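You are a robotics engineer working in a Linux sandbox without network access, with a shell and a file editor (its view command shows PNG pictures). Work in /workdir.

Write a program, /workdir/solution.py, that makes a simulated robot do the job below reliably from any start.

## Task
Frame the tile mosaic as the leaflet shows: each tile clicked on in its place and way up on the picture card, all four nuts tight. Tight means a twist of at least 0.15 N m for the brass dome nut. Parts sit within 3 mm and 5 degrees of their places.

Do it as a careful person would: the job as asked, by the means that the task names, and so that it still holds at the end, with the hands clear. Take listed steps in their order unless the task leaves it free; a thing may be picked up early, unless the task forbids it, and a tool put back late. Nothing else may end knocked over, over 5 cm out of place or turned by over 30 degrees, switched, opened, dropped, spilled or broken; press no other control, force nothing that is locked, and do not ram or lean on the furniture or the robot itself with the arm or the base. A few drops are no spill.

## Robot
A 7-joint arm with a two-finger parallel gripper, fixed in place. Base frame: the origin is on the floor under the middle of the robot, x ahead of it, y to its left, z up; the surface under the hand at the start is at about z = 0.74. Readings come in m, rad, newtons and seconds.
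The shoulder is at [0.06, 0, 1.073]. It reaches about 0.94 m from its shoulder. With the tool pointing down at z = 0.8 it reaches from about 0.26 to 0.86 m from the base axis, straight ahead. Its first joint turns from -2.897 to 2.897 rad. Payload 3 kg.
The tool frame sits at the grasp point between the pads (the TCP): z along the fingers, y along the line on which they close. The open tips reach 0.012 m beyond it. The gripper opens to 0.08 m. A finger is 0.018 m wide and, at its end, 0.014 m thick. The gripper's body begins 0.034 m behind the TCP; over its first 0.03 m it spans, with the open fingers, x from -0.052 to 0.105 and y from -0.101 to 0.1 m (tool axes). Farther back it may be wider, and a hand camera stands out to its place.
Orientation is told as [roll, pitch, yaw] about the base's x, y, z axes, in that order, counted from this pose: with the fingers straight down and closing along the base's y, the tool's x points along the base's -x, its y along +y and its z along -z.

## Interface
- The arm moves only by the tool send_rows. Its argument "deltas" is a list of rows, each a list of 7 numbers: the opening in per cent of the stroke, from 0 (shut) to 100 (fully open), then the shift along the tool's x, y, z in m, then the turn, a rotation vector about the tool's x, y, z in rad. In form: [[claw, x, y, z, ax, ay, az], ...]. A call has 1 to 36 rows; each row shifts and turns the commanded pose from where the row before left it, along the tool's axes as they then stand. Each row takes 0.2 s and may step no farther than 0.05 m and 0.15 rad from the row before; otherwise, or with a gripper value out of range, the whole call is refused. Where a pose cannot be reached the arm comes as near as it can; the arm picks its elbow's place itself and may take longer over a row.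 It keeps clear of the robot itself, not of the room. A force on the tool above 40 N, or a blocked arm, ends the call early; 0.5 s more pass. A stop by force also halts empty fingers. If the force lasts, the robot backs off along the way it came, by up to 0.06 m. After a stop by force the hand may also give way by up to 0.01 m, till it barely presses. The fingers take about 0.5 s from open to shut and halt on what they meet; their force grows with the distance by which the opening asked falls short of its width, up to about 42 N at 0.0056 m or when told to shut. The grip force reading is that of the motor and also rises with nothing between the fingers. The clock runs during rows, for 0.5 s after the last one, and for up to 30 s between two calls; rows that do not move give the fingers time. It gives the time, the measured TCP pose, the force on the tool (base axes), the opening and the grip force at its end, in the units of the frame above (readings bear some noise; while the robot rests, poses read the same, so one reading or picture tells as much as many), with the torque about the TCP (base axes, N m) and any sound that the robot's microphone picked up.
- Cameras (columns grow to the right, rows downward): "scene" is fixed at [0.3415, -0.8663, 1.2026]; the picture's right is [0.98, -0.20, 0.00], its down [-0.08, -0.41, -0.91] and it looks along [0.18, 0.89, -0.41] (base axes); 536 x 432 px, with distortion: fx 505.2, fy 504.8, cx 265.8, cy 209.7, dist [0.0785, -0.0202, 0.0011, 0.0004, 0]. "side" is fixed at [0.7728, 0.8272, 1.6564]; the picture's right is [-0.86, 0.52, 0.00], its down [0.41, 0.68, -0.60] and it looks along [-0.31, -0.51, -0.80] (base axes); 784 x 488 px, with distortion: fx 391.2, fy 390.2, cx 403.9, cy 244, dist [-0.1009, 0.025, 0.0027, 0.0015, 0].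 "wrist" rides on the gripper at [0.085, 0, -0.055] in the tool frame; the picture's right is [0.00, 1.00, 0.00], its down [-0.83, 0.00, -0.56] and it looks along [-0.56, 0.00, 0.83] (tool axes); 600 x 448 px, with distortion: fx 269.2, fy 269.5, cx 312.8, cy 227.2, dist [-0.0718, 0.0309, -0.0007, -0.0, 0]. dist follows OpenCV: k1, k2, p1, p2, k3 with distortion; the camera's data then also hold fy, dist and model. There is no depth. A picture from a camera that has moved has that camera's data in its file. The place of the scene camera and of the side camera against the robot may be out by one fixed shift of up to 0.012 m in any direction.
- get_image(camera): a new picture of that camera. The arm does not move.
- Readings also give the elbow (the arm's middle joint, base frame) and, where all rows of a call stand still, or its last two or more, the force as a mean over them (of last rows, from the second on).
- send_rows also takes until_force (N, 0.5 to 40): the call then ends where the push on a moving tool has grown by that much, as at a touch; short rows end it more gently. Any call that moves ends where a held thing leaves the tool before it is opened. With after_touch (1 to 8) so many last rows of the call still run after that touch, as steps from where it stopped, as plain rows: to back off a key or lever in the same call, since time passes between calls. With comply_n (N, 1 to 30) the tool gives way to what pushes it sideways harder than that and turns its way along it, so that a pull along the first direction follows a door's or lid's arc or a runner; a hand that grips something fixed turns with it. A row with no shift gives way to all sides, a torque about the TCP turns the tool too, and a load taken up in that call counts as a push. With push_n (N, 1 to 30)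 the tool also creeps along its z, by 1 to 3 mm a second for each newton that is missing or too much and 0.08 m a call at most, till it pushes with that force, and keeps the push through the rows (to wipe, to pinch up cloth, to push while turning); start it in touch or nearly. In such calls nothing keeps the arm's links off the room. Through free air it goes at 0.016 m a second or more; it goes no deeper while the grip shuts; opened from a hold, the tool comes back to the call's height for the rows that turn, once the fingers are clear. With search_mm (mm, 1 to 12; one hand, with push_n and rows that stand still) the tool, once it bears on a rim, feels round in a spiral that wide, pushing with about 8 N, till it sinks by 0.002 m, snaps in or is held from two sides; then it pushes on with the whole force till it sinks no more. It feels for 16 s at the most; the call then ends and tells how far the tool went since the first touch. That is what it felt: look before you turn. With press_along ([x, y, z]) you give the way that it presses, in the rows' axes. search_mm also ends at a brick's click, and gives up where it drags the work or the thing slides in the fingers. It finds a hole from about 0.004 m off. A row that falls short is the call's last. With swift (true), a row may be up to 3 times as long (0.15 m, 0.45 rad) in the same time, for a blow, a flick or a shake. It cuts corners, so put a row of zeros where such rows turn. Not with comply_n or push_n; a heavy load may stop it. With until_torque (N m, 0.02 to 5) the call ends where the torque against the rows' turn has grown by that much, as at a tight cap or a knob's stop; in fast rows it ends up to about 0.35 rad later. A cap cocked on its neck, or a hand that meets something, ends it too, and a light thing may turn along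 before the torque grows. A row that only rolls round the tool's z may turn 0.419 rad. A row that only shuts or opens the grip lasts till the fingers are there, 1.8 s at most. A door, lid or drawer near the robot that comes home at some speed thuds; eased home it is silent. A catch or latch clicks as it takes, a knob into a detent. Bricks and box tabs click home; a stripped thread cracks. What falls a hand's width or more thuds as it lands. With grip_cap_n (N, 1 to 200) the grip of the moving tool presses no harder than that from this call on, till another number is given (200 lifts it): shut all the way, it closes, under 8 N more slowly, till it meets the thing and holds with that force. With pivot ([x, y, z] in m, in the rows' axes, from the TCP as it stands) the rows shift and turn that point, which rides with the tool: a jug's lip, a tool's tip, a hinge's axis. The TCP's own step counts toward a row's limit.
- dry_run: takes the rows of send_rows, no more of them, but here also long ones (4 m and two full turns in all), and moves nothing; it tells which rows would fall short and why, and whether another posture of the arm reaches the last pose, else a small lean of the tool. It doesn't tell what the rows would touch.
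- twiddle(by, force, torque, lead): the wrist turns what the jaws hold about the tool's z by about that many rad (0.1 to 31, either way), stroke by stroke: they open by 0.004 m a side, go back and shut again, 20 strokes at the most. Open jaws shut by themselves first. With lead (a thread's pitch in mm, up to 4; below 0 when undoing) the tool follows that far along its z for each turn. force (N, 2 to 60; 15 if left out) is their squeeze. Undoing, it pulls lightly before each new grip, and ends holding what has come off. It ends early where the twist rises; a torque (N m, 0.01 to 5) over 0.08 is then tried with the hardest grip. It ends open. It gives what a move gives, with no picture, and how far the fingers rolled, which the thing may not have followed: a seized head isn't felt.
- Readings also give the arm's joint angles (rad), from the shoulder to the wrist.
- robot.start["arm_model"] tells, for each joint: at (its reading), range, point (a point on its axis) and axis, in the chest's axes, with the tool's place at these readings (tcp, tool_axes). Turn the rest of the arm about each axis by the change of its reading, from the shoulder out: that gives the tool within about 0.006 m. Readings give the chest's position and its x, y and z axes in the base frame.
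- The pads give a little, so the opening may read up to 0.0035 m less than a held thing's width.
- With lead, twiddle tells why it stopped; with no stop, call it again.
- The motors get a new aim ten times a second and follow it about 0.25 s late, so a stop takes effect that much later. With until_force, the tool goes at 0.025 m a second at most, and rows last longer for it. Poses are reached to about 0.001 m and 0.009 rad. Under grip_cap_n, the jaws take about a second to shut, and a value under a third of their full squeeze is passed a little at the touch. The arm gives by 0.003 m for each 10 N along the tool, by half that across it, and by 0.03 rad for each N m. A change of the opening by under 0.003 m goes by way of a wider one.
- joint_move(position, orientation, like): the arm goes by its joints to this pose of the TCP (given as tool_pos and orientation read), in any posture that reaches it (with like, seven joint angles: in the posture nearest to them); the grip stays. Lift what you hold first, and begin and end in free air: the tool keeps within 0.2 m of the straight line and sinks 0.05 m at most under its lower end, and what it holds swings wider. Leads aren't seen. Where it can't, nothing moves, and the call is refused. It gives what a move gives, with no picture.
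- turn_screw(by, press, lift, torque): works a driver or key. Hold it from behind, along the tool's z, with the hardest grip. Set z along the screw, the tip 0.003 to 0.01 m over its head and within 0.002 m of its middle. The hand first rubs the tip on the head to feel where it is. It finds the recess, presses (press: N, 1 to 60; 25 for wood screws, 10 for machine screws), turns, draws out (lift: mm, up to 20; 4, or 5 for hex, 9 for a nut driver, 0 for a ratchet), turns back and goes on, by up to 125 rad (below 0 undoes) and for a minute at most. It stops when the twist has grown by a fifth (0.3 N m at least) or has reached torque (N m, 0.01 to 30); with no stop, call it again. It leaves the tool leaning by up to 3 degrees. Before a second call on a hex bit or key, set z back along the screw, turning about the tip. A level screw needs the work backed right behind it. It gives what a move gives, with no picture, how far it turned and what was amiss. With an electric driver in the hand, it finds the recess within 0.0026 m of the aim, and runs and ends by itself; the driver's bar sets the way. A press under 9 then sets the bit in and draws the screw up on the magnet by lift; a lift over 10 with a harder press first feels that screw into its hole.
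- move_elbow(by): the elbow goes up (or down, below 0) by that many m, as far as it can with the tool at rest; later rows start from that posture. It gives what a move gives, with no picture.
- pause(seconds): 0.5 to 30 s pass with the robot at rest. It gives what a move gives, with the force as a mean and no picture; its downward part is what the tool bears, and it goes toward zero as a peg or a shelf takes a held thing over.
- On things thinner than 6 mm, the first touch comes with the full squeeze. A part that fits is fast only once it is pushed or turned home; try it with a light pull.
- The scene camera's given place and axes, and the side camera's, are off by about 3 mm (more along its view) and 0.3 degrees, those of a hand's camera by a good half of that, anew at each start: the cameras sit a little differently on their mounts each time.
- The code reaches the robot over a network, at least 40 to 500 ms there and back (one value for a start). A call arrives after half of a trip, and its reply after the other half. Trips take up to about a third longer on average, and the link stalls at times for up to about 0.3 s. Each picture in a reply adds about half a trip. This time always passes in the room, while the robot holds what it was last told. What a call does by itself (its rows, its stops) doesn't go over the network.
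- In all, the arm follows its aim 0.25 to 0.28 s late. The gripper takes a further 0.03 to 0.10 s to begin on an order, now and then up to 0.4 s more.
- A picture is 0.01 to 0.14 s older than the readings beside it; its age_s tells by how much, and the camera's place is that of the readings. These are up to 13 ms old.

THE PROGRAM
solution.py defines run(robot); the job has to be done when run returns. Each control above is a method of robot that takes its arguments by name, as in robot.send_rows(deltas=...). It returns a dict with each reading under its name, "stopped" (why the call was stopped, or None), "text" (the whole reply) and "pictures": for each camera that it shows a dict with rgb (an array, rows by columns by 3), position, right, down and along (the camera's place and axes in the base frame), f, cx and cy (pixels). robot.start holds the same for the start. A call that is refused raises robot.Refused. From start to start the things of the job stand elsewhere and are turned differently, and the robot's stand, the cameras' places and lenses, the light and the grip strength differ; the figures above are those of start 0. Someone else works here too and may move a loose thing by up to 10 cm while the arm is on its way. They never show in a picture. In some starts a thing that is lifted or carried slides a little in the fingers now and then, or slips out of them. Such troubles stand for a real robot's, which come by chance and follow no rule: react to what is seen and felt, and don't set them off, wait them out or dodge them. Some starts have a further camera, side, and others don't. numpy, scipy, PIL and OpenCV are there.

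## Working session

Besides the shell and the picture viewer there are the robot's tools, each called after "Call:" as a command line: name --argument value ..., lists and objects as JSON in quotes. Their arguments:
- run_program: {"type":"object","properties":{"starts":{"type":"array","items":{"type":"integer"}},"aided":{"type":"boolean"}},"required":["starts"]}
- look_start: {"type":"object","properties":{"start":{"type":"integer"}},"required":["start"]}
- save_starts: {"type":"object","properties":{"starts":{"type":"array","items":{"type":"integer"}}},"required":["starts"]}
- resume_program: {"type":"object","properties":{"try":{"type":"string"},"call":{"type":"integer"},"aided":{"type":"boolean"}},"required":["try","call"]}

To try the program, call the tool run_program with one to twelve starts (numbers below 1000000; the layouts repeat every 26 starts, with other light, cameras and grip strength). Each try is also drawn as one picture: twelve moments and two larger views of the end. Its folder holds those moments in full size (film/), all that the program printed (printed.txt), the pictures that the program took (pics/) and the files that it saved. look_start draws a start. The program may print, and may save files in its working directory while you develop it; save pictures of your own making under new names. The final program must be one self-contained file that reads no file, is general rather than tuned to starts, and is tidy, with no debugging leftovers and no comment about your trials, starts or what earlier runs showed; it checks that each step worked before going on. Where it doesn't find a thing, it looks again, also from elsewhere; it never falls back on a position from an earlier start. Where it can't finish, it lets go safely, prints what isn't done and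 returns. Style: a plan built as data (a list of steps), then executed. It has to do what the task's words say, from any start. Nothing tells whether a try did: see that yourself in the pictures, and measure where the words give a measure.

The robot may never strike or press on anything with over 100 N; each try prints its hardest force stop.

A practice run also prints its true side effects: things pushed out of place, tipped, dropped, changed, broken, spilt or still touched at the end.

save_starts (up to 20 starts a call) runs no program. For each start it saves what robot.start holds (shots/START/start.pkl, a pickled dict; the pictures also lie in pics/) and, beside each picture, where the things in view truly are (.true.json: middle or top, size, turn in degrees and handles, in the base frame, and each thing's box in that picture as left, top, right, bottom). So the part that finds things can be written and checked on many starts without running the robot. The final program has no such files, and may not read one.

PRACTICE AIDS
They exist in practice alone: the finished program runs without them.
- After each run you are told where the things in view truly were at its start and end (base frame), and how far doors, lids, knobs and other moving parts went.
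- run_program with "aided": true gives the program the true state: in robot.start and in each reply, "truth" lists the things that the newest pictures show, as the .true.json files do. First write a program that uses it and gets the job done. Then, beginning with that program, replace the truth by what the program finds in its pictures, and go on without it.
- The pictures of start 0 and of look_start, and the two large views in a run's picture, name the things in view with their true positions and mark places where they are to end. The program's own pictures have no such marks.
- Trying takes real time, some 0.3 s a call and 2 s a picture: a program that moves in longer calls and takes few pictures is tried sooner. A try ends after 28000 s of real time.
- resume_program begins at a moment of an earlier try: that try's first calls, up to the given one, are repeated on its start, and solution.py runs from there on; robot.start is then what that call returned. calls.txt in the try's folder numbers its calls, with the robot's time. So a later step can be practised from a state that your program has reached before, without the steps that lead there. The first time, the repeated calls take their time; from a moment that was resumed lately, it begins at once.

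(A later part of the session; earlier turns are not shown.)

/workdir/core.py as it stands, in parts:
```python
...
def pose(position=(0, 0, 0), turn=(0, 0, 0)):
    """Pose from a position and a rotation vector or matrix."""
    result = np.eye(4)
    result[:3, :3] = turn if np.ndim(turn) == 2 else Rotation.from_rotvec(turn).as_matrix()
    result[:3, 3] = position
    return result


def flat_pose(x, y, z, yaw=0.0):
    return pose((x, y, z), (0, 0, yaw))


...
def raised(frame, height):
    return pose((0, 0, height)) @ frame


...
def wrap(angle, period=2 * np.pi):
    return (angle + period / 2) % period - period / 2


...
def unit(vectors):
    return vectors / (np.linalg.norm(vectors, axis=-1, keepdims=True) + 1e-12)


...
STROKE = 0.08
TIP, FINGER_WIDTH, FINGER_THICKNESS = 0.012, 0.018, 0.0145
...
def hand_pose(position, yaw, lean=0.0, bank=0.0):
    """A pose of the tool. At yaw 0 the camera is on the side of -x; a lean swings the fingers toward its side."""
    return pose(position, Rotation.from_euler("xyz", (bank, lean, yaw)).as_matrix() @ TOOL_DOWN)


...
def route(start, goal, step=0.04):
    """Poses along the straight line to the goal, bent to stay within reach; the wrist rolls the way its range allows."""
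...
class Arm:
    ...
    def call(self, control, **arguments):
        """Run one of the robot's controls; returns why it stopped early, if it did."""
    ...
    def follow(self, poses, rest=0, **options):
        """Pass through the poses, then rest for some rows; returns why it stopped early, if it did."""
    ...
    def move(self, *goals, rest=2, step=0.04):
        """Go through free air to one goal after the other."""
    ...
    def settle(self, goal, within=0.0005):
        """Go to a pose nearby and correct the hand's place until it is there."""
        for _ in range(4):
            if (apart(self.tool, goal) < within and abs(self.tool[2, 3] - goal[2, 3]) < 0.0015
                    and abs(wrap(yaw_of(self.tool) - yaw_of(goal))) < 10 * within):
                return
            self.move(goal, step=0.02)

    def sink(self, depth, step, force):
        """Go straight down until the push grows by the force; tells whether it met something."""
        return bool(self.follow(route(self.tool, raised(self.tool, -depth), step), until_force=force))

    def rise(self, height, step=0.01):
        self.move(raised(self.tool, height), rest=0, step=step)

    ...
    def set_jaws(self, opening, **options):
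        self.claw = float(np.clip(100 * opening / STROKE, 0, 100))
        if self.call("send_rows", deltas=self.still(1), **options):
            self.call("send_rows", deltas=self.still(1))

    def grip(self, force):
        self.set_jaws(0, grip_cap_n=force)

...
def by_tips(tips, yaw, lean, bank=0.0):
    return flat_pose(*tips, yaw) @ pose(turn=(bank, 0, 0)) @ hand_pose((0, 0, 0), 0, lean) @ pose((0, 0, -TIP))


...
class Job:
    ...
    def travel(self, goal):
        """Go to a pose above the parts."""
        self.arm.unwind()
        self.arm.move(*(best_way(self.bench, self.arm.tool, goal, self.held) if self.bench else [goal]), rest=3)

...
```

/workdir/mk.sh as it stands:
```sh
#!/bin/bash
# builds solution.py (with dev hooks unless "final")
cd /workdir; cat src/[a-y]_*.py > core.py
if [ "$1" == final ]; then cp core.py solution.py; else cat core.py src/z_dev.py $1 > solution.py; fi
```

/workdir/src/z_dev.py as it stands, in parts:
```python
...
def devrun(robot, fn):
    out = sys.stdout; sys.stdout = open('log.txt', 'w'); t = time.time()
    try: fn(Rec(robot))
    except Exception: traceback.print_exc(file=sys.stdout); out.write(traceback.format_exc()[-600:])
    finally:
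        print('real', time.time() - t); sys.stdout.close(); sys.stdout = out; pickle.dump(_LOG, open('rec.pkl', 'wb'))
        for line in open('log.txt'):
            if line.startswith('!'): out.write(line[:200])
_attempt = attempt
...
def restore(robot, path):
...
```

Call:
resume_program --try "024_start110" --call 429 --aided true

```text
start 110: the program ran to its end; ended at 1248 s after 154 calls; force stops 0; side effects: none; picture: runs/027_start110/film.png
truly, at the start (base frame, m): long frame rail middle [0.421, 0.173, 0.75], turned -91.0 degrees; short frame rail middle [0.645, 0.372, 0.75], turned -180.0 degrees; long frame rail middle [0.484, 0.172, 0.75], turned 93.0 degrees; short frame rail middle [0.521, -0.404, 0.75], turned 15.0 degrees; brass dome nut middle [0.568, 0.433, 0.747], turned 94.0 degrees; brass dome nut middle [0.663, 0.523, 0.747], turned -14.0 degrees; brass dome nut middle [0.403, -0.174, 0.747], turned 119.0 degrees; brass dome nut middle [0.751, -0.184, 0.747], turned -131.0 degrees; red poured tile middle [0.767, -0.102, 0.746], turned -139.0 degrees; orange poured tile middle [0.73, 0.444, 0.746], turned -30.0 degrees; yellow poured tile middle [0.634, -0.126, 0.746], turned -167.0 degrees; green poured tile middle [0.437, 0.599, 0.746], turned -113.0 degrees; teal poured tile middle [0.55, 0.61, 0.746], turned 134.0 degrees; purple poured tile middle [0.714, -0.29, 0.746], turned -71.0 degrees; pink poured tile middle [0.501, 0.502, 0.746], turned -19.0 degrees; white poured tile middle [0.544, -0.28, 0.746], turned 137.0 degrees
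truly, at the end (base frame, m): 
Traceback (most recent call last):
  File "solution.py", line 1973, in devrun
    try: fn(Rec(robot))
         ~~^^^^^^^^^^^^
  File "solution.py", line 2038, in fn
    arm.rise(.05); t=say('end'); print('!',mode,'side' if side else 'flat',' | '.join(out))
                     ~~~^^^^^^^
  File "solution.py", line 2013, in say
    t=truth(); out.append(f"{tag} {np.round((np.array(t['centre'])-at)*1e3).astype(int).tolist()} {t['tilt']}")
                                                      ~^^^^^^^^^^
TypeError: 'NoneType' object is not subscriptable
! static flat down [0, -7, 14] 149 | open [0, -14, 10] 180 | end [0, -14, 10] 180
! soft flat down [-1, -7, 14] 149 | open [-2, -13, 10] 180 | end [-2, -13, 10] 180
! pinch1 flat down [0, -6, 14] 149 | weak [0, -6, 14] 149 | swept 0.0221 [0, 14, 14] 149 | end [0, 8, 10] 180
! pinch3 flat down [-1, -6, 14] 149 | weak [-1, -6, 14] 149 | swept 0.0218 [-1, 14, 14] 149 | end [-1, 7, 10] 180
! move16 flat down [0, -26, 14] 149 | end [0, -1, 10] 180
! move8 flat down [0, -26, 14] 149 | end [0, -20, 10] 180
! static flat down [-1, -7, 14] 149 | open [-1, -14, 10] 180 | end [-1, -14, 10] 180
! soft flat down [1, -5, 14] 149 | open [1, -13, 10] 180 | end [1, -13, 10] 180
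! pinch1 flat down [0, -7, 14] 149 | weak [0, -7, 14] 149 | swept 0.0221 [0, 13, 14] 149 | end [0, 7, 10] 180
! pinch3 flat down [0, -6, 14] 150 | weak [0, -7, 14] 150 | swept 0.0219 [-1, 14, 14] 149 | end [-1, 7, 10] 180
```

```bash
cd /workdir && cat > ex27.py <<'E'
def fn(robot):
    job,plan=restore(robot,'/workdir/runs/024_start110/state_202.pkz'); arm,b=job.arm,job.bench; table=b.frame[2,3]
    at=np.array([.566,-.28,table])
    def truth():
        for cam in ('scene','wrist'):
            T=[t for t in robot.get_image(camera=cam)['truth'] if 'long' in t['name'] and np.linalg.norm(np.array(t['centre'])-at)<.15]
            if T: return T[0]
        return dict(centre=at+(0,-.012,0),tilt=181,yaw=0)
    out=[]
    def say(tag):
        t=truth(); out.append(f"{tag} {np.round((np.array(t['centre'])-at)*1e3).astype(int).tolist()[1:]} {t['tilt']}")
        return t
    t=say('start')
    for depth,fixed in [(.011,None),(.013,None),(.015,None),(.017,None)]*3:
        out.clear()
        side=45<t['tilt']%180<135; w,h=(.02,.022) if side else (.022,.02); yaw=wrap(np.radians(t['yaw']),np.pi)
        tool=by_tips((*t['centre'][:2],table+h-depth),yaw,0)
        arm.claw=70.; job.travel(raised(tool,.03)); arm.sink(arm.tool[2,3]-tool[2,3],.003,6); arm.grip(24); arm.grip(200); arm.rise(.03)
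        bank=min(np.arctan2(h-depth+.012+.034,.102-w/2)-.02,np.arctan2(h-depth-.001,.0145+.0017))
        rel=hand_pose((0,0,0),0,0,-bank); low=(h-depth+TIP)*np.cos(bank)+w/2*np.sin(bank)
        goal=flat_pose(*at[:2],table+low,0)@rel
        arm.move(raised(goal,.03),raised(goal,.006)); arm.sink(.014,.0012,3); say('down')
        ahead=-unit(arm.tool[:3,2]*(1,1,0))
        arm.set_jaws(w+.0035); say('open F%.1f'%arm.reading['force'][2]); t0=arm.tool
        r=np.hypot(w,h-depth); a0=np.arctan2(w,h-depth)-bank
        for a in (a0-.25,a0-.5,a0-.8,-.35):
            f,u=r*(np.sin(a0)-np.sin(a))+.0015,r*(np.cos(max(a,0))-np.cos(a0))
            arm.follow(route(arm.tool,pose(f*ahead+(0,0,u))@t0,.003),until_force=8); say('%d,%d'%(f*1e3,u*1e3))
        arm.rise(.05); t=say('end'); print('!',depth,'%.2f'%bank,'side' if side else 'flat',' | '.join(out))
def run(robot): devrun(robot,fn)
E
./mk.sh ex27.py
```

```text
(no output)
```

Call:
resume_program --try "024_start110" --call 429 --aided true

```text
start 110: the program ran to its end; ended at 1104 s after 79 calls; force stops 1, the hardest at 40 N; side effects: mosaic long is still touched; picture: runs/028_start110/film.png
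truly, at the start (base frame, m): long frame rail middle [0.421, 0.173, 0.75], turned -91.0 degrees; short frame rail middle [0.645, 0.372, 0.75], turned -180.0 degrees; long frame rail middle [0.484, 0.172, 0.75], turned 93.0 degrees; short frame rail middle [0.521, -0.404, 0.75], turned 15.0 degrees; brass dome nut middle [0.568, 0.433, 0.747], turned 94.0 degrees; brass dome nut middle [0.663, 0.523, 0.747], turned -14.0 degrees; brass dome nut middle [0.403, -0.174, 0.747], turned 119.0 degrees; brass dome nut middle [0.751, -0.184, 0.747], turned -131.0 degrees; red poured tile middle [0.767, -0.102, 0.746], turned -139.0 degrees; orange poured tile middle [0.73, 0.444, 0.746], turned -30.0 degrees; yellow poured tile middle [0.634, -0.126, 0.746], turned -167.0 degrees; green poured tile middle [0.437, 0.599, 0.746], turned -113.0 degrees; teal poured tile middle [0.55, 0.61, 0.746], turned 134.0 degrees; purple poured tile middle [0.714, -0.29, 0.746], turned -71.0 degrees; pink poured tile middle [0.501, 0.502, 0.746], turned -19.0 degrees; white poured tile middle [0.544, -0.28, 0.746], turned 137.0 degrees
truly, at the end (base frame, m): long frame rail middle [0.564, -0.273, 0.75], turned 0.0 degrees; short frame rail middle [0.645, 0.372, 0.75], turned -180.0 degrees; long frame rail middle [0.453, 0.133, 0.75], turned 92.0 degrees; short frame rail middle [0.521, -0.404, 0.75], turned 15.0 degrees; brass dome nut middle [0.568, 0.433, 0.747], turned 94.0 degrees; brass dome nut middle [0.663, 0.523, 0.747], turned -14.0 degrees; brass dome nut middle [0.403, -0.174, 0.747], turned 119.0 degrees; brass dome nut middle [0.751, -0.184, 0.747], turned -131.0 degrees; red poured tile middle [0.658, 0.282, 0.764], turned -90.0 degrees; orange poured tile middle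 [0.658, 0.216, 0.764], turned -90.0 degrees; yellow poured tile middle [0.658, 0.15, 0.764], turned -90.0 degrees; green poured tile middle [0.658, 0.084, 0.764], turned -90.0 degrees; teal poured tile middle [0.658, 0.018, 0.764], turned -90.0 degrees; purple poured tile middle [0.592, 0.282, 0.764], turned -90.0 degrees; pink poured tile middle [0.592, 0.216, 0.764], turned -90.0 degrees; white poured tile middle [0.592, 0.15, 0.764], turned -90.0 degrees
Traceback (most recent call last):
  File "solution.py", line 1973, in devrun
    try: fn(Rec(robot))
         ~~^^^^^^^^^^^^
  File "solution.py", line 2024, in fn
    arm.move(raised(goal,.03),raised(goal,.006)); arm.sink(.014,.0012,3); say('down')
    ~~~~~~~~^^^^^^^^^^^^^^^^^^^^^^^^^^^^^^^^^^^^
  File "solution.py", line 843, in move
    raise Trouble(f"the arm fell short ({stopped or 'out of reach'})")
<run_path>.Trouble: the arm fell short (stopped in row 5: the force on the tool passed its limit at 40 N (the readings are from after the stop); the commanded pose is now the measured one)
! 0.011 0.46 flat down [-5, 14] 154 | open F4.3 [-6, 10] 180 | 6,3 [-12, 0] 181 | 11,5 [-12, 0] 181 | 19,5 [-12, 0] 181 | 25,5 [-12, 0] 181 | end [-12, 0] 181
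! 0.013 0.35 flat down [-3, 13] 160 | open F0.5 [-3, 10] 180 | 5,4 [2, 10] 180 | 10,6 [-12, 0] 181 | 17,8 [-12, 0] 181 | 27,8 [-12, 0] 181 | end [-12, 0] 181
! 0.015 0.24 flat down [-1, 12] 166 | open F0.3 [0, 10] 180 | 4,4 [2, 10] 180 | 8,8 [6, 10] 180 | 14,11 [-12, 0] 181 | 29,12 [-12, 0] 181 | end [-12, 0] 181
```

```bash
cd /workdir && cat > ex27.py <<'E'
def fn(robot):
    job,plan=restore(robot,'/workdir/runs/024_start110/state_202.pkz'); arm,b=job.arm,job.bench; table=b.frame[2,3]
    at=np.array([.566,-.28,table]); last=[None]
    def truth():
        T=[t for t in robot.get_image(camera='scene')['truth'] if 'long' in t['name'] and np.linalg.norm(np.array(t['centre'])-at)<.15]
        if T: last[0]=T[0]; return T[0]
        return dict(last[0],tilt=181)
    out=[]
    def say(tag):
        t=truth(); out.append(f"{tag} {np.round((np.array(t['centre'])-at)*1e3).astype(int).tolist()[1:]} {t['tilt']}")
        return t
    t=say('start'); first=True
    for depth,op in [(.012,.0035),(.012,.0045),(.012,.006),(.0105,.0045),(.0105,.006),(.009,.0045),(.009,.0055)]:
        out.clear()
        side=45<t['tilt']%180<135; w,h=(.02,.022) if side else (.022,.02); yaw=wrap(np.radians(t['yaw']),np.pi)
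        tool=by_tips((*t['centre'][:2],table+h-depth),yaw,0)
        arm.claw=100.; job.travel(raised(tool,.03)); arm.sink(arm.tool[2,3]-tool[2,3],.003,6); arm.grip(24); arm.grip(200)
        if first:
            first=False
            arm.sink(.01,.001,10); arm.follow([raised(arm.tool,-.003)],rest=3); print('! N',arm.reading['force'])
            arm.follow([pose((0,.01,0))@raised(arm.tool,-.004)],rest=4); print('! drag',arm.reading.get('mean force'),arm.reading['force'])
        arm.rise(.03)
        bank=min(np.arctan2(h-depth+.012+.034,.102-w/2)-.02,np.arctan2(h-depth-.002,.0145+op/2))
        rel=hand_pose((0,0,0),0,0,-bank); low=(h-depth+TIP)*np.cos(bank)+w/2*np.sin(bank)
        goal=flat_pose(*at[:2],table+low,0)@rel
        arm.move(raised(goal,.03),raised(goal,.006)); arm.sink(.014,.0012,3); say('down')
        ahead=-unit(arm.tool[:3,2]*(1,1,0)); t1=arm.reading['t']; 
        arm.follow([],rest=1); t1=arm.reading['t']
        arm.set_jaws(w+op); say('open dt%.1f w%.4f F%.1f'%(arm.reading['t']-t1,arm.width,arm.reading['force'][2]))
        arm.rise(.05); t=say('end'); print('!',depth,op,'%.2f'%bank,'side' if side else 'flat',' | '.join(out))
def run(robot): devrun(robot,fn)
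E
./mk.sh ex27.py; sed -n 140,279p src/a_base.py
```

```text
def block_edges(size, step):
    x, z = size[0] / 2, size[2]
    return prism_edges([(-x, 0), (x, 0), (x, z), (-x, z)], size[1], step, 0.0003)


def hole_edges(x, z, up):
    angles = np.linspace(0, 2 * np.pi, 16, endpoint=False)
    return np.array([[(x + HOLE_RADIUS * np.cos(a), HOLE_RADIUS * np.sin(a), z), (-np.sin(a), np.cos(a), 0),
                      (0, 0, up), (0, 0, -up)] for a in angles])


def moved_edges(frame, edges):
    moved = edges @ frame[:3, :3].T
    moved[:, 0] += frame[:3, 3]
    return moved


@dataclass(eq=False)
class Kind:
    """A kind of part: its outer size, its solid as (centre, size) blocks, and its edges (None if it is round)."""
    name: str
    size: tuple
    blocks: list
    edges: np.ndarray
    grip_depths: tuple      # how far below its top the finger tips may take it, the best first
    count: int


def rail_kind(name, length, laps_low):
    end, step, half = length / 2, length / 2 - RAIL_WIDTH, RAIL_HEIGHT / 2
    profile = [(-end, 0), (end, 0), (end, half), (step, half), (step, RAIL_HEIGHT), (-step, RAIL_HEIGHT),
               (-step, half), (-end, half)]
    holes = [hole_edges(x, z, up) for x in (RAIL_WIDTH / 2 - end, end - RAIL_WIDTH / 2)
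             for z, up in ((half, 1), (0, -1))]
    edges = np.vstack([prism_edges(profile, RAIL_WIDTH, 0.005, 0.0001)] + holes)
    if not laps_low:
        edges = moved_edges(pose((0, 0, RAIL_HEIGHT), (np.pi, 0, 0)), edges)
    blocks = [((0, 0, half), (2 * step, RAIL_WIDTH, RAIL_HEIGHT)),
              ((0, 0, half / 2 if laps_low else 1.5 * half), (length, RAIL_WIDTH, half))]
    return Kind(name, (length, RAIL_WIDTH, RAIL_HEIGHT), blocks, edges, (0.011, 0.007), 2)


TILE_SIZE = (TILE_SIDE, TILE_SIDE, TILE_HEIGHT)
TILE = Kind("tile", TILE_SIZE, [((0, 0, TILE_HEIGHT / 2), TILE_SIZE)], block_edges(TILE_SIZE, 0.003), (0.008, 0.0045), 10)
LONG_RAIL = rail_kind("long rail", BOARD_SIZE[0], laps_low=True)
SHORT_RAIL = rail_kind("short rail", BOARD_SIZE[1], laps_low=False)
RAILS = (LONG_RAIL, SHORT_RAIL)
NUT = Kind("nut", (0.022, 0.022, 0.015), [((0, 0, 0.007), (0.02, 0.02, 0.014))], None, (0.012, 0.009), 4)
NUT_SKIN = np.array([(r * np.cos(a), r * np.sin(a), z) for r, z in NUT_PROFILE
                     for a in np.linspace(0, 2 * np.pi, 72, endpoint=False)])
KINDS = (LONG_RAIL, SHORT_RAIL, TILE, NUT)
BOARD_EDGES = block_edges(BOARD_SIZE, 0.008)
STUD_EDGES = block_edges((STUD_SIDE, STUD_SIDE, STUD_TOP - SEAT_HEIGHT), 0.004)


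@dataclass(eq=False)
class Part:
    """A part, its pose, how well a picture bore that out and, for a tile, its cell on the card."""
    kind: Kind
    pose: np.ndarray
    quality: float = 1.0
    cell: int = None

    def moved(self, frame):
        return Part(self.kind, frame @ self.pose, self.quality, self.cell)

    def footprint(self, margin=0.0):
        """Points spread over its underside, made wider by the margin."""
        halves = np.array(self.kind.size[:2]) / 2 + margin
        return apply(self.pose, lattice(*(np.linspace(-half, half, int(half / 0.005) + 2) for half in halves), [0]))

    def core(self):
        """Points well inside it, at half its height."""
        halves = np.array(self.kind.blocks[0][1][:2]) / 2 - 0.006
        return apply(self.pose, lattice(*(span(half, 0.005) for half in halves), [self.kind.size[2] / 2]))

    def solid(self):
        return [(self.pose @ pose(centre), np.array(size) / 2) for centre, size in self.kind.blocks]

    def corners(self):
        if self.kind is NUT:
            return apply(self.pose, NUT_SKIN[::6])
        x, y, z = self.kind.size
        return apply(self.pose, lattice([-x / 2, x / 2], [-y / 2, y / 2], [0, z]))

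    def turned(self, turn):
        """The part turned about its middle by a rotation vector in its own axes."""
        middle = pose((0, 0, self.kind.size[2] / 2))
        return Part(self.kind, self.pose @ middle @ pose(turn=turn) @ inverse(middle), self.quality, self.cell)

    def middle(self):
        return apply(self.pose, (0, 0, self.kind.size[2] / 2))


@dataclass(eq=False)
class Place:
    """Where a part belongs, in the board's frame, and how far above that it first meets its stud or bolts."""
    name: str
    kind: Kind
    seat: np.ndarray
    lead: float
    cell: int = None

    def takes(self, part):
        return part.kind is self.kind and part.cell == self.cell

    def seats(self):
        """The poses in which a part may be put there; a nut is put on the end of its thread."""
        return [self.seat @ flat_pose(0, 0, THREAD_LENGTH if self.kind is NUT else 0, turn)
                for turn in ([0] if self.kind is TILE else sides(self.kind))]


def sides(kind):
    """The turns, from a part's own axes, at which it shows the jaws the same width."""
    count = {TILE: 4, NUT: 18}.get(kind, 2)
    return np.arange(count) * 2 * np.pi / count


def distance_to(solid, points):
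    """Distance of each point from the nearest of the (pose, half size) blocks."""
    nearest = np.full(np.shape(points)[:-1], 1.0)
    for frame, half in solid:
        outside = np.maximum(np.abs(apply(inverse(frame), points)) - half, 0)
        nearest = np.minimum(nearest, np.linalg.norm(outside, axis=-1))
    return nearest


def hidden_by(solid, eye, points):
    """Which of the points lie behind one of the blocks, as seen from the eye."""
    hidden = np.zeros(len(points), bool)
    for frame, half in solid:
        local = inverse(frame)
        start = apply(local, eye)
        way = apply(local, points) - start + 1e-12
        low, high = (0.0004 - half - start) / way, (half - 0.0004 - start) / way
        enter, leave = np.minimum(low, high).max(1), np.maximum(low, high).min(1)
        hidden |= (enter < leave) & (enter < 1) & (leave > 0)
    return hidden
```

Call:
resume_program --try "024_start110" --call 429 --aided true

```text
start 110: the program ran to its end; ended at 1159 s after 95 calls; force stops 0; side effects: none; picture: runs/029_start110/film.png
truly, at the start (base frame, m): long frame rail middle [0.421, 0.173, 0.75], turned -91.0 degrees; short frame rail middle [0.645, 0.372, 0.75], turned -180.0 degrees; long frame rail middle [0.484, 0.172, 0.75], turned 93.0 degrees; short frame rail middle [0.521, -0.404, 0.75], turned 15.0 degrees; brass dome nut middle [0.568, 0.433, 0.747], turned 94.0 degrees; brass dome nut middle [0.663, 0.523, 0.747], turned -14.0 degrees; brass dome nut middle [0.403, -0.174, 0.747], turned 119.0 degrees; brass dome nut middle [0.751, -0.184, 0.747], turned -131.0 degrees; red poured tile middle [0.767, -0.102, 0.746], turned -139.0 degrees; orange poured tile middle [0.73, 0.444, 0.746], turned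 -30.0 degrees; yellow poured tile middle [0.634, -0.126, 0.746], turned -167.0 degrees; green poured tile middle [0.437, 0.599, 0.746], turned -113.0 degrees; teal poured tile middle [0.55, 0.61, 0.746], turned 134.0 degrees; purple poured tile middle [0.714, -0.29, 0.746], turned -71.0 degrees; pink poured tile middle [0.501, 0.502, 0.746], turned -19.0 degrees; white poured tile middle [0.544, -0.28, 0.746], turned 137.0 degrees
truly, at the end (base frame, m): long frame rail middle [0.566, -0.294, 0.75], turned 1.0 degrees; short frame rail middle [0.645, 0.372, 0.75], turned -180.0 degrees; long frame rail middle [0.453, 0.133, 0.75], turned 92.0 degrees; short frame rail middle [0.521, -0.404, 0.75], turned 15.0 degrees; brass dome nut middle [0.568, 0.433, 0.747], turned 94.0 degrees; brass dome nut middle [0.663, 0.523, 0.747], turned -14.0 degrees; brass dome nut middle [0.403, -0.174, 0.747], turned 119.0 degrees; brass dome nut middle [0.751, -0.184, 0.747], turned -131.0 degrees; red poured tile middle [0.658, 0.282, 0.764], turned -90.0 degrees; orange poured tile middle [0.658, 0.216, 0.764], turned -90.0 degrees; yellow poured tile middle [0.658, 0.15, 0.764], turned -90.0 degrees; green poured tile middle [0.658, 0.084, 0.764], turned -90.0 degrees; teal poured tile middle [0.658, 0.018, 0.764], turned -90.0 degrees; purple poured tile middle [0.592, 0.282, 0.764], turned -90.0 degrees; pink poured tile middle [0.592, 0.216, 0.764], turned -90.0 degrees; white poured tile middle [0.592, 0.15, 0.764], turned -90.0 degrees
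! N [0.3, 1.1, 7.2]
! drag [-0.07, -3.86, 15.03] [-0.7, -3.9, 15.5]
! 0.012 0.0035 0.35 flat down [-4, 13] 160 | open dt1.0 w0.0255 F0.1 [-3, 10] 180 | end [-4, 10] 180
! 0.012 0.0045 0.34 flat down [-4, 13] 160 | open dt1.0 w0.0267 F-0.3 [-3, 10] 180 | end [-3, 10] 180
! 0.012 0.006 0.33 flat down [-3, 13] 162 | open dt1.0 w0.0275 F-0.6 [-3, 10] 180 | end [-3, 10] 180
! 0.0105 0.0045 0.42 flat down [-4, 14] 156 | open dt1.0 w0.0263 F0.5 [-5, 10] 180 | end [-5, 10] 180
! 0.0105 0.006 0.40 flat down [-5, 14] 157 | open dt1.0 w0.0286 F0.2 [-5, 14] 181 | end [-3, 10] 180
! 0.009 0.0045 0.49 flat down [-6, 14] 152 | open dt0.9 w0.0261 F-0.8 [-12, 10] 180 | end [-12, 10] 180
! 0.009 0.0055 0.48 flat down [-8, 14] 152 | open dt1.0 w0.0274 F-0.2 [-14, 10] 180 | end [-14, 10] 180
```

```bash
cd /workdir && cat > ex27.py <<'E'
def fn(robot):
    job,plan=restore(robot,'/workdir/runs/024_start110/state_202.pkz'); arm,b=job.arm,job.bench; table=b.frame[2,3]
    at=np.array([.566,-.30,table]); last=[None]
    def truth():
        for k in range(2):
            T=[t for t in robot.get_image(camera='scene')['truth'] if 'long' in t['name'] and np.linalg.norm(np.array(t['centre'])-at)<.15]
            if T: last[0]=T[0]; return T[0]
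            arm.follow([],rest=2)
        return dict(last[0],tilt=181)
    out=[]
    def say(tag):
        t=truth(); out.append(f"{tag} {np.round((np.array(t['centre'])-at)*1e3).astype(int).tolist()[1:]} {t['tilt']}")
        return t
    t=say('start')
    flat=itertools.cycle([(.0105,.016,2),(.0105,.032,1),(.012,.016,2),(.0105,.008,3),(.012,.032,1)]); sides=itertools.cycle([(.011,0,0),(.013,0,0),(.009,0,0)])
    for _ in range(14):
        out.clear(); op=.0036
        side=45<t['tilt']%180<135; w,h=(.02,.022) if side else (.022,.02); yaw=wrap(np.radians(t['yaw']),np.pi)
        depth,s,n=next(sides if side else flat)
        tool=by_tips((*t['centre'][:2],table+h-depth),yaw,0)
        arm.claw=100.; job.travel(raised(tool,.03)); arm.sink(arm.tool[2,3]-tool[2,3],.003,6); arm.grip(24); arm.grip(200)
        if abs(arm.width-w)>.003: print('! lost',arm.width); break
        arm.rise(.03)
        bank=min(np.arctan2(h-depth+.012+.034,.102-w/2)-.02,np.arctan2(h-depth-.0005,.0145+op/2))
        rel=hand_pose((0,0,0),0,0,-bank); low=(h-depth+TIP)*np.cos(bank)+w/2*np.sin(bank)
        goal=flat_pose(*at[:2],table+low,0)@rel
        arm.move(raised(goal,.03),raised(goal,.006)); arm.sink(.014,.0012,3); say('down')
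        ahead=-unit(arm.tool[:3,2]*(1,1,0)); c=100*(w+op)/STROKE
        if s:
            d0=(arm.tool[:3,:3].T@ahead*s).tolist(); d1=(arm.tool[:3,:3].T@(ahead+(0,0,.16))*s).tolist()
            arm.call('send_rows',deltas=[[0,*d0,0,0,0]]+[[c,*d1,0,0,0]]*(n+1)); arm.claw=c; say('swept')
        else:
            arm.set_jaws(w+op); say('open'); arm.follow(route(arm.tool,pose(.03*ahead+(0,0,.006))@arm.tool,.003),until_force=8); say('swept')
        arm.rise(.05); t=say('end'); print('!',depth,s,'%.2f'%bank,'side' if side else 'flat',' | '.join(out))
def run(robot): devrun(robot,fn)
E
./mk.sh ex27.py
```

```text
(no output)
```

Call:
resume_program --try "024_start110" --call 429 --aided true

```text
start 110: the program ran to its end; ended at 1135 s after 77 calls; force stops 0; side effects: none; picture: runs/030_start110/film.png
truly, at the start (base frame, m): long frame rail middle [0.421, 0.173, 0.75], turned -91.0 degrees; short frame rail middle [0.645, 0.372, 0.75], turned -180.0 degrees; long frame rail middle [0.484, 0.172, 0.75], turned 93.0 degrees; short frame rail middle [0.521, -0.404, 0.75], turned 15.0 degrees; brass dome nut middle [0.568, 0.433, 0.747], turned 94.0 degrees; brass dome nut middle [0.663, 0.523, 0.747], turned -14.0 degrees; brass dome nut middle [0.403, -0.174, 0.747], turned 119.0 degrees; brass dome nut middle [0.751, -0.184, 0.747], turned -131.0 degrees; red poured tile middle [0.767, -0.102, 0.746], turned -139.0 degrees; orange poured tile middle [0.73, 0.444, 0.746], turned -30.0 degrees; yellow poured tile middle [0.634, -0.126, 0.746], turned -167.0 degrees; green poured tile middle [0.437, 0.599, 0.746], turned -113.0 degrees; teal poured tile middle [0.55, 0.61, 0.746], turned 134.0 degrees; purple poured tile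 middle [0.714, -0.29, 0.746], turned -71.0 degrees; pink poured tile middle [0.501, 0.502, 0.746], turned -19.0 degrees; white poured tile middle [0.544, -0.28, 0.746], turned 137.0 degrees
truly, at the end (base frame, m): 
! 0.0105 0.016 0.50 flat down [-6, 14] 151 | swept [-4, 10] 180 | end [-4, 10] 180
! 0.0105 0.032 0.50 flat down [-5, 14] 151 | swept [24, 10] 180 | end [24, 10] 180
! 0.012 0.016 0.43 flat down [-4, 14] 156 | swept [36, 10] 180 | end [36, 10] 180
! 0.0105 0.008 0.50 flat down [-6, 14] 151 | swept [-6, 14] 181 | end [-6, 14] 181
! 0.012 0.032 0.43 flat down [-3, 14] 155 | swept [-3, 14] 181 | end [-3, 14] 181
! lost 0.0002
```

```bash
cd /workdir && ls runs | tail -12 && grep -E "^(stray|grasp)" runs/024_start110/log.txt | sed -E 's/ +/ /g' | awk '/^stray/{printf "%s ", $(NF-2)} END{print ""}'; grep -E "^(stray|grasp)" runs/024_start110/log.txt | sed -E 's/ +/ /g' | tail -12 | cut -c1-170
```

```text
021_start116
021_start117
021_start120
022_start117
023_start110
024_start110
025_start110
026_start110
027_start110
028_start110
029_start110
030_start110
1.96 3.12 3.13 3.13 3.13 3.13 3.14 3.14 3.13 3.12 3.12 3.13 3.13 3.12 3.12 3.12 3.13 3.13 3.14 3.14 3.12 3.14 3.14 3.12 3.14 3.14 3.13 3.13 3.12 3.14 3.14 3.13 3.14 3.14 3.13 3.13 3.14 3.14 3.14 3.14 3.14 3.14 3.14 3.13 3.14 3.13 3.12 1.59 1.58 1.58 0.02 
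grasp the top rail False None 0.26 [ 0.5651 -0.2439 0.7656] [ 0.0669 -0. 0.0159] 0.039999999999999994
stray 0.82 [393.8703 -57.0727 10.7501] 3.12 False False
grasp the top rail False None 0.26 [ 0.5676 -0.2442 0.7656] [0.0708 0. 0.0169] 0.039999999999999994
stray 0.93 [387.8916 -74.598 11.9146] 1.59 False False
grasp the top rail False None 0.26 [ 0.5501 -0.2383 0.7677] [0.0758 0. 0.0195] 0.038000000000000006
stray 0.91 [402.3931 -58.8938 11.7541] 1.58 False False
grasp the top rail False None 0.25 [ 0.5658 -0.2526 0.7676] [0.0801 0. 0.008 ] 0.038000000000000006
stray 0.91 [400.5318 -58.6757 11.9407] 1.58 False False
grasp the top rail False None 0.25 [ 0.566 -0.2508 0.7678] [0.0814 0. 0.009 ] 0.038000000000000006
stray 0.96 [389.2748 -59.3204 10.8372] 0.02 False True
grasp the top rail True None 0.61 [0.4531 0.1338 0.7608] [1.6126 0. 0. ] 0.039999999999999994
grasp the bottom rail True None 0.85 [ 0.5654 -0.2394 0.7608] [0.0835 0. 0. ] 0.039999999999999994
```

View /workdir/start0/pics/000_side.png

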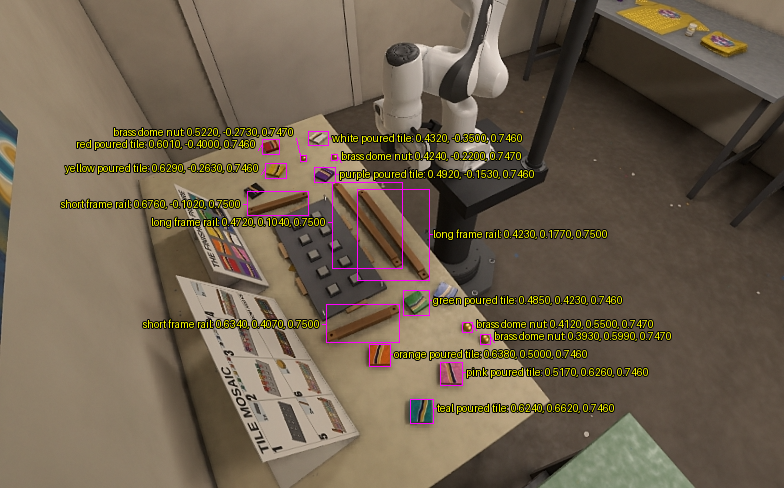

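```bash
cd /workdir && cat > ex27.py <<'E'
def fn(robot):
    job,plan=restore(robot,'/workdir/runs/024_start110/state_202.pkz'); arm,b=job.arm,job.bench; table=b.frame[2,3]
    at=np.array([.566,-.28,table]); last=[None]
    def truth():
        for k in range(2):
            T=[t for t in robot.get_image(camera='scene')['truth'] if 'long' in t['name'] and np.linalg.norm(np.array(t['centre'])-at)<.15]
            if T: last[0]=T[0]; return T[0]
        return dict(last[0],tilt=181)
    out=[]
    def say(tag):
        t=truth(); out.append(f"{tag} {np.round((np.array(t['centre'])-at)*1e3).astype(int).tolist()[1:]} {t['tilt']}")
        return t
    t=say('start')
    for psi,s,force in [(.33,.0135,24),(.33,.0135,8),(.4,.0145,12),(.33,.012,12),(.4,.0135,24),(.33,.015,12),(.3,.013,200),(.4,.0145,5)]:
        out.clear()
        side=45<t['tilt']%180<135; w,h=(.02,.022) if side else (.022,.02); yaw=wrap(np.radians(t['yaw']),np.pi)
        gap=w*np.cos(psi)+s*np.sin(psi)
        tool=flat_pose(*t['centre'][:2],table,yaw)@pose((0,-w/2,h-s))@hand_pose((0,0,0),0,0,psi)@pose((0,gap/2,-TIP))
        arm.claw=100*(gap+.004)/STROKE; job.travel(raised(tool,.03)); arm.claw=100*(gap+.005)/STROKE; arm.settle(raised(tool,.024)); met=arm.sink(arm.tool[2,3]-tool[2,3],.003,4); 
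        out.append('%s %.1f'%(met,1e3*(arm.tool[2,3]-tool[2,3]))); arm.grip(force); say('grip %.4f/%.4f'%(arm.width,gap))
        if abs(arm.width-gap)>.008: print('! lost',arm.width); break
        arm.rise(.03); say('up %.4f'%arm.width)
        P=np.array([0,-gap/2+w*np.cos(psi)-(h-s)*np.sin(psi),TIP+w*np.sin(psi)+(h-s)*np.cos(psi)])
        bank=np.arctan2(P[2]+.034,.102-P[1])-.02
        goal=flat_pose(*at,0)@hand_pose((0,0,0),0,0,-bank)@pose(-P)
        arm.move(raised(goal,.03),raised(goal,.006)); say('over %.4f'%arm.width); arm.sink(.014,.0012,2); say('down')
        arm.set_jaws(arm.width+.007); say('open')
        arm.rise(.05); t=say('end'); print('!',psi,s,force,'%.2f'%bank,'side' if side else 'flat',' | '.join(out))
def run(robot): devrun(robot,fn)
E
./mk.sh ex27.py
```

```text
(no output)
```

Call:
resume_program --try "024_start110" --call 429 --aided true

```text
start 110: the program ran to its end; ended at 1052 s after 24 calls; force stops 0; side effects: none; picture: runs/031_start110/film.png
truly, at the start (base frame, m): long frame rail middle [0.421, 0.173, 0.75], turned -91.0 degrees; short frame rail middle [0.645, 0.372, 0.75], turned -180.0 degrees; long frame rail middle [0.484, 0.172, 0.75], turned 93.0 degrees; short frame rail middle [0.521, -0.404, 0.75], turned 15.0 degrees; brass dome nut middle [0.568, 0.433, 0.747], turned 94.0 degrees; brass dome nut middle [0.663, 0.523, 0.747], turned -14.0 degrees; brass dome nut middle [0.403, -0.174, 0.747], turned 119.0 degrees; brass dome nut middle [0.751, -0.184, 0.747], turned -131.0 degrees; red poured tile middle [0.767, -0.102, 0.746], turned -139.0 degrees; orange poured tile middle [0.73, 0.444, 0.746], turned -30.0 degrees; yellow poured tile middle [0.634, -0.126, 0.746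], turned -167.0 degrees; green poured tile middle [0.437, 0.599, 0.746], turned -113.0 degrees; teal poured tile middle [0.55, 0.61, 0.746], turned 134.0 degrees; purple poured tile middle [0.714, -0.29, 0.746], turned -71.0 degrees; pink poured tile middle [0.501, 0.502, 0.746], turned -19.0 degrees; white poured tile middle [0.544, -0.28, 0.746], turned 137.0 degrees
truly, at the end (base frame, m): long frame rail middle [0.567, -0.284, 0.75], turned 0.0 degrees; short frame rail middle [0.645, 0.372, 0.75], turned -180.0 degrees; long frame rail middle [0.453, 0.133, 0.75], turned 92.0 degrees; short frame rail middle [0.521, -0.404, 0.75], turned 15.0 degrees; brass dome nut middle [0.568, 0.433, 0.747], turned 94.0 degrees; brass dome nut middle [0.663, 0.523, 0.747], turned -14.0 degrees; brass dome nut middle [0.403, -0.174, 0.747], turned 119.0 degrees; brass dome nut middle [0.751, -0.184, 0.747], turned -131.0 degrees; red poured tile middle [0.658, 0.282, 0.764], turned -90.0 degrees; orange poured tile middle [0.658, 0.216, 0.764], turned -90.0 degrees; yellow poured tile middle [0.658, 0.15, 0.764], turned -90.0 degrees; green poured tile middle [0.658, 0.084, 0.764], turned -90.0 degrees; teal poured tile middle [0.658, 0.018, 0.764], turned -90.0 degrees; purple poured tile middle [0.592, 0.282, 0.764], turned -90.0 degrees; pink poured tile middle [0.592, 0.216, 0.764], turned -90.0 degrees; white poured tile middle [0.592, 0.15, 0.764], turned -90.0 degrees
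st):
  File "solution.py", line 1973, in devrun
    try: fn(Rec(robot))
         ~~^^^^^^^^^^^^
  File "solution.py", line 2024, in fn
    arm.rise(.03); say('up %.4f'%arm.width)
    ~~~~~~~~^^^^^
  File "solution.py", line 868, in rise
    self.move(raised(self.tool, height), rest=0, step=step)
    ~~~~~~~~~^^^^^^^^^^^^^^^^^^^^^^^^^^^^^^^^^^^^^^^^^^^^^^
  File "solution.py", line 843, in move
    raise Trouble(f"the arm fell short ({stopped or 'out of reach'})")
<run_path>.Trouble: the arm fell short (stopped in row 4: the held thing left the tool; the commanded pose is now the measured one)
! 0.33 0.0135 24 0.53 flat False 0.7 | grip 0.0237/0.0252 [23, 11] 177 | up 0.0220 [25, 36] 166 | over 0.0220 [-1, 18] 145 | down [-1, 14] 146 | open [-8, 10] 180 | end [-8, 10] 180
```

```bash
cd /workdir && cat > exh.py <<'E'
def setup(robot,at):
    job,plan=restore(robot,'/workdir/runs/024_start110/state_202.pkz'); arm,b=job.arm,job.bench; table=b.frame[2,3]
    at=np.array([*at,table]); last=[None]; out=[]
    def truth():
        for k in range(2):
            T=[t for t in robot.get_image(camera='scene')['truth'] if 'long' in t['name'] and np.linalg.norm(np.array(t['centre'])-at)<.15]
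            if T: last[0]=T[0]; return T[0]
        return dict(last[0],tilt=181)
    def say(tag):
        t=truth(); out.append(f"{tag} {np.round((np.array(t['centre'])-at)*1e3).astype(int).tolist()[1:]} {t['tilt']}")
        return t
    return job,arm,table,at,out,say
E
cat exh.py > ex27.py; cat >> ex27.py <<'E'
def fn(robot):
    job,arm,table,at,out,say=setup(robot,(.566,-.29))
    t=say('start')
    for depth,force,press in [(.007,3,.002),(.007,6,.004),(.009,3,.002),(.006,4,.003),(.007,1.5,.0015),(.006,10,.005),(.008,5,.004),(.005,3,.003)]:
        out.clear()
        side=45<t['tilt']%180<135; w,h=(.02,.022) if side else (.022,.02); yaw=wrap(np.radians(t['yaw']),np.pi)
        tool=by_tips((*t['centre'][:2],table+h-depth),yaw,0)
        arm.claw=100.; job.travel(raised(tool,.03)); arm.sink(arm.tool[2,3]-tool[2,3],.003,6); arm.grip(24); arm.grip(200)
        if abs(arm.width-w)>.003: print('! lost',arm.width); break
        arm.rise(.03)
        bank=np.arctan2(h-depth+.012+.034-press,.102-w/2)-.01
        rel=hand_pose((0,0,0),0,0,-bank); low=(h-depth+TIP)*np.cos(bank)+w/2*np.sin(bank)
        goal=flat_pose(*at[:2],table+low,0)@rel
        arm.move(raised(goal,.03),raised(goal,.006)); arm.sink(.014,.0012,3); arm.grip(force); say('down')
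        ahead=-unit(arm.tool[:3,2]*(1,1,0))
        for f,u in ((.005,0),(.012,-press),(.012,0),(.015,.004)):
            st=arm.follow(route(arm.tool,pose(f*ahead+(0,0,u))@arm.tool,.003),until_force=20); say('%s w%.1f F%.0f'%('S' if st else '',arm.width*1e3,arm.reading['force'][2]))
        arm.set_jaws(.03); arm.rise(.05); t=say('end'); print('!',depth,force,press,'%.2f'%bank,'side' if side else 'flat',' | '.join(out))
def run(robot): devrun(robot,fn)
E
./mk.sh ex27.py; sed -i 's/out.write(line\[:200\])/out.write(line[:260])/' src/z_dev.py; ./mk.sh ex27.py
```

```text
(no output)
```

Call:
resume_program --try "024_start110" --call 429 --aided true

```text
start 110: the program ran to its end; ended at 1233 s after 161 calls; force stops 0; side effects: none; picture: runs/032_start110/film.png
truly, at the start (base frame, m): long frame rail middle [0.421, 0.173, 0.75], turned -91.0 degrees; short frame rail middle [0.645, 0.372, 0.75], turned -180.0 degrees; long frame rail middle [0.484, 0.172, 0.75], turned 93.0 degrees; short frame rail middle [0.521, -0.404, 0.75], turned 15.0 degrees; brass dome nut middle [0.568, 0.433, 0.747], turned 94.0 degrees; brass dome nut middle [0.663, 0.523, 0.747], turned -14.0 degrees; brass dome nut middle [0.403, -0.174, 0.747], turned 119.0 degrees; brass dome nut middle [0.751, -0.184, 0.747], turned -131.0 degrees; red poured tile middle [0.767, -0.102, 0.746], turned -139.0 degrees; orange poured tile middle [0.73, 0.444, 0.746], turned -30.0 degrees; yellow poured tile middle [0.634, -0.126, 0.746], turned -167.0 degrees; green poured tile middle [0.437, 0.599, 0.746], turned -113.0 degrees; teal poured tile middle [0.55, 0.61, 0.746], turned 134.0 degrees; purple poured tile middle [0.714, -0.29, 0.746], turned -71.0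 degrees; pink poured tile middle [0.501, 0.502, 0.746], turned -19.0 degrees; white poured tile middle [0.544, -0.28, 0.746], turned 137.0 degrees
truly, at the end (base frame, m): long frame rail middle [0.565, -0.262, 0.75], turned 0.0 degrees; short frame rail middle [0.645, 0.372, 0.75], turned -180.0 degrees; long frame rail middle [0.453, 0.133, 0.75], turned 92.0 degrees; short frame rail middle [0.521, -0.404, 0.75], turned 15.0 degrees; brass dome nut middle [0.568, 0.433, 0.747], turned 94.0 degrees; brass dome nut middle [0.663, 0.523, 0.747], turned -14.0 degrees; brass dome nut middle [0.403, -0.174, 0.747], turned 119.0 degrees; brass dome nut middle [0.751, -0.184, 0.747], turned -131.0 degrees; red poured tile middle [0.658, 0.282, 0.764], turned -90.0 degrees; orange poured tile middle [0.658, 0.216, 0.764], turned -90.0 degrees; yellow poured tile middle [0.658, 0.15, 0.764], turned -90.0 degrees; green poured tile middle [0.658, 0.084, 0.764], turned -90.0 degrees; teal poured tile middle [0.658, 0.018, 0.764], turned -90.0 degrees; purple poured tile middle [0.592, 0.282, 0.764], turned -90.0 degrees; pink poured tile middle [0.592, 0.216, 0.764], turned -90.0 degrees; white poured tile middle [0.592, 0.15, 0.764], turned -90.0 degrees
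! 0.007 3 0.002 0.55 flat down [-8, 14] 148 |  w22.1 F0 [-3, 14] 148 |  w22.1 F3 [9, 14] 148 |  w22.1 F4 [21, 14] 148 |  w22.1 F-1 [36, 17] 148 | end [29, 10] 180
! 0.007 6 0.004 0.53 flat down [-8, 14] 150 |  w21.9 F1 [-3, 14] 150 |  w21.9 F7 [9, 14] 149 |  w21.9 F5 [22, 14] 150 |  w21.9 F-0 [37, 15] 150 | end [31, 10] 180
! 0.009 3 0.002 0.53 flat down [-5, 14] 150 |  w21.7 F-1 [-1, 14] 150 |  w21.9 F3 [12, 14] 150 |  w21.8 F3 [25, 14] 150 |  w21.8 F-1 [39, 16] 150 | end [32, 10] 180
! 0.006 4 0.003 0.55 flat down [-8, 14] 148 |  w21.9 F1 [-4, 14] 149 |  w21.9 F7 [8, 14] 148 |  w21.9 F7 [20, 14] 148 |  w21.9 F-1 [36, 16] 148 | end [30, 10] 180
! 0.007 1.5 0.0015 0.55 flat down [-8, 14] 148 |  w21.8 F-1 [-3, 15] 148 |  w21.8 F3 [9, 14] 148 |  w21.8 F1 [21, 14] 148 |  w21.8 F0 [36, 18] 148 | end [29, 10] 180
! 0.006 10 0.005 0.53 flat down [-9, 14] 150 |  w21.5 F0 [-3, 14] 150 |  w21.5 F13 [7, 14] 149 |  w21.5 F12 [19, 14] 149 |  w21.5 F3 [35, 14] 150 | end [29, 10] 180
! 0.008 5 0.004 0.53 flat down [-7, 14] 150 |  w21.9 F-1 [-2, 14] 150 |  w21.9 F7 [11, 14] 150 |  w21.9 F5 [22, 14] 150 |  w21.9 F-2 [38, 15] 150 | end [32, 10] 180
! 0.005 3 0.003 0.56 flat down [-9, 14] 148 |  w21.9 F0 [-5, 14] 148 |  w21.9 F4 [7, 14] 148 |  w21.9 F5 [20, 14] 148 |  w21.9 F-2 [35, 16] 148 | end [28, 10] 180
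```

```bash
cd /workdir && cat exh.py > ex27.py; cat >> ex27.py <<'E'
def fn(robot):
    job,arm,table,at,out,say=setup(robot,(.566,-.27))
    t=say('start'); sign=-1
    for d,bank,mode in [(.005,.28,'push'),(.005,.28,'push'),(.008,.28,'push'),(.008,.28,'push'),(.005,.28,'path'),(.005,.28,'path'),(.003,.15,'push'),(.003,.15,'push'),(.011,.4,'push'),(.011,.4,'push')]:
        out.clear(); sign=1 if t['centre'][1]<-.275 else -1
        side=45<t['tilt']%180<135; w,h=(.02,.022) if side else (.022,.02); yaw=wrap(np.radians(t['yaw']),np.pi)
        F=flat_pose(*t['centre'][:2],table,yaw); ahead=sign*F[:3,1]
        tool=F@pose((0,sign*w/2,h))@hand_pose((0,0,0),0,0,-sign*bank)@pose((0,sign*(FINGER_THICKNESS-d),-TIP))
        arm.claw=0.; job.travel(raised(tool,.03)); arm.settle(raised(tool,.006),within=.001); met=arm.sink(.012,.0012,3); out.append('%s %.1f'%(met,1e3*(arm.tool[2,3]-tool[2,3])))
        if mode=='push':
            for k in range(3):
                st=arm.follow(route(arm.tool,pose(.007*ahead)@arm.tool,.001),push_n=6); say('%s z%.0f F%.0f'%('S' if st else '',1e3*(arm.tool[2,3]-tool[2,3]),arm.reading['force'][2]))
        else:
            for f,u in ((.007,-.002),(.005,-.004),(.004,-.005)):
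                st=arm.follow(route(arm.tool,pose(f*ahead+(0,0,u))@arm.tool,.002),until_force=14); say('%s z%.0f F%.0f'%('S' if st else '',1e3*(arm.tool[2,3]-tool[2,3]),arm.reading['force'][2]))
        arm.rise(.05); t0=t; t=say('end'); print('!',d,bank,mode,'side' if side else 'flat',sign,round((t0['centre'][1]-at[1])*1e3),' | '.join(out))
def run(robot): devrun(robot,fn)
E
./mk.sh ex27.py
```

```text
(no output)
```

Call:
resume_program --try "024_start110" --call 429 --aided true

```text
start 110: the program ran to its end; ended at 1161 s after 112 calls; force stops 0; side effects: none; picture: runs/033_start110/film.png
truly, at the start (base frame, m): long frame rail middle [0.421, 0.173, 0.75], turned -91.0 degrees; short frame rail middle [0.645, 0.372, 0.75], turned -180.0 degrees; long frame rail middle [0.484, 0.172, 0.75], turned 93.0 degrees; short frame rail middle [0.521, -0.404, 0.75], turned 15.0 degrees; brass dome nut middle [0.568, 0.433, 0.747], turned 94.0 degrees; brass dome nut middle [0.663, 0.523, 0.747], turned -14.0 degrees; brass dome nut middle [0.403, -0.174, 0.747], turned 119.0 degrees; brass dome nut middle [0.751, -0.184, 0.747], turned -131.0 degrees; red poured tile middle [0.767, -0.102, 0.746], turned -139.0 degrees; orange poured tile middle [0.73, 0.444, 0.746], turned -30.0 degrees; yellow poured tile middle [0.634, -0.126, 0.746], turned -167.0 degrees; green poured tile middle [0.437, 0.599, 0.746], turned -113.0 degrees; teal poured tile middle [0.55, 0.61, 0.746], turned 134.0 degrees; purple poured tile middle [0.714, -0.29, 0.746], turned -71.0 degrees; pink poured tile middle [0.501, 0.502, 0.746], turned -19.0 degrees; white poured tile middle [0.544, -0.28, 0.746], turned 137.0 degrees
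truly, at the end (base frame, m): long frame rail middle [0.565, -0.265, 0.75], turned -2.0 degrees; short frame rail middle [0.645, 0.372, 0.75], turned -180.0 degrees; long frame rail middle [0.453, 0.133, 0.75], turned 92.0 degrees; short frame rail middle [0.521, -0.407, 0.75], turned 15.0 degrees; brass dome nut middle [0.568, 0.433, 0.747], turned 94.0 degrees; brass dome nut middle [0.663, 0.523, 0.747], turned -14.0 degrees; brass dome nut middle [0.403, -0.174, 0.747], turned 119.0 degrees; brass dome nut middle [0.751, -0.184, 0.747], turned -131.0 degrees; red poured tile middle [0.658, 0.282, 0.764], turned -90.0 degrees; orange poured tile middle [0.658, 0.216, 0.764], turned -90.0 degrees; yellow poured tile middle [0.658, 0.15, 0.764], turned -90.0 degrees; green poured tile middle [0.658, 0.084, 0.764], turned -90.0 degrees; teal poured tile middle [0.658, 0.018, 0.764], turned -90.0 degrees; purple poured tile middle [0.592, 0.282, 0.764], turned -90.0 degrees; pink poured tile middle [0.592, 0.216, 0.764], turned -90.0 degrees; white poured tile middle [0.592, 0.15, 0.764], turned -90.0 degrees
! 0.005 0.28 push flat -1 13 True 0.3 |  z-1 F6 [9, 13] 164 |  z-5 F0 [4, 14] 112 |  z-13 F10 [4, 11] 90 | end [4, 11] 90
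! 0.005 0.28 push side -1 4 True 0.2 |  z-1 F6 [1, 13] 74 |  z-9 F0 [-2, 10] 0 |  z-15 F9 [-2, 10] 0 | end [-2, 10] 0
! 0.008 0.28 push flat -1 -2 True 0.4 |  z-0 F6 [-6, 13] 18 |  z-2 F5 [-10, 15] 38 |  z-14 F10 [-10, 11] 90 | end [-10, 11] 90
! 0.008 0.28 push side 1 -10 True 0.3 |  z-0 F6 [-7, 13] 74 |  z-1 F5 [-3, 15] 58 |  z-15 F0 [-4, 10] 0 | end [-4, 10] 0
! 0.005 0.28 path flat -1 -4 True 0.5 |  z-1 F2 [-7, 12] 9 |  z-6 F-0 [1, 10] 2 |  z-10 F-0 [2, 10] 0 | end [2, 10] 0
! 0.005 0.28 path flat -1 2 True 0.5 |  z-1 F1 [-1, 12] 13 |  z-6 F0 [2, 14] 29 |  z-11 F-1 [8, 10] 0 | end [8, 10] 0
! 0.003 0.15 push flat -1 8 False -6.0 |  z-16 F9 [8, 10] 0 |  z-16 F10 [8, 10] 0 |  z-16 F5 [8, 10] 0 | end [8, 10] 0
! 0.003 0.15 push flat -1 8 True 0.2 |  z-1 F5 [4, 13] 22 |  z-16 F5 [15, 10] 0 |  z-16 F8 [15, 10] 0 | end [15, 10] 0
! 0.011 0.4 push flat -1 15 True 0.8 |  z-1 F4 [11, 13] 22 |  z-2 F5 [7, 15] 38 |  z-7 F6 [9, 11] 90 | end [9, 11] 90
! 0.011 0.4 push side -1 9 True 0.1 |  z-1 F7 [6, 13] 108 |  z-2 F8 [2, 15] 122 |  z-8 F2 [5, 10] 180 | end [5, 10] 180
```

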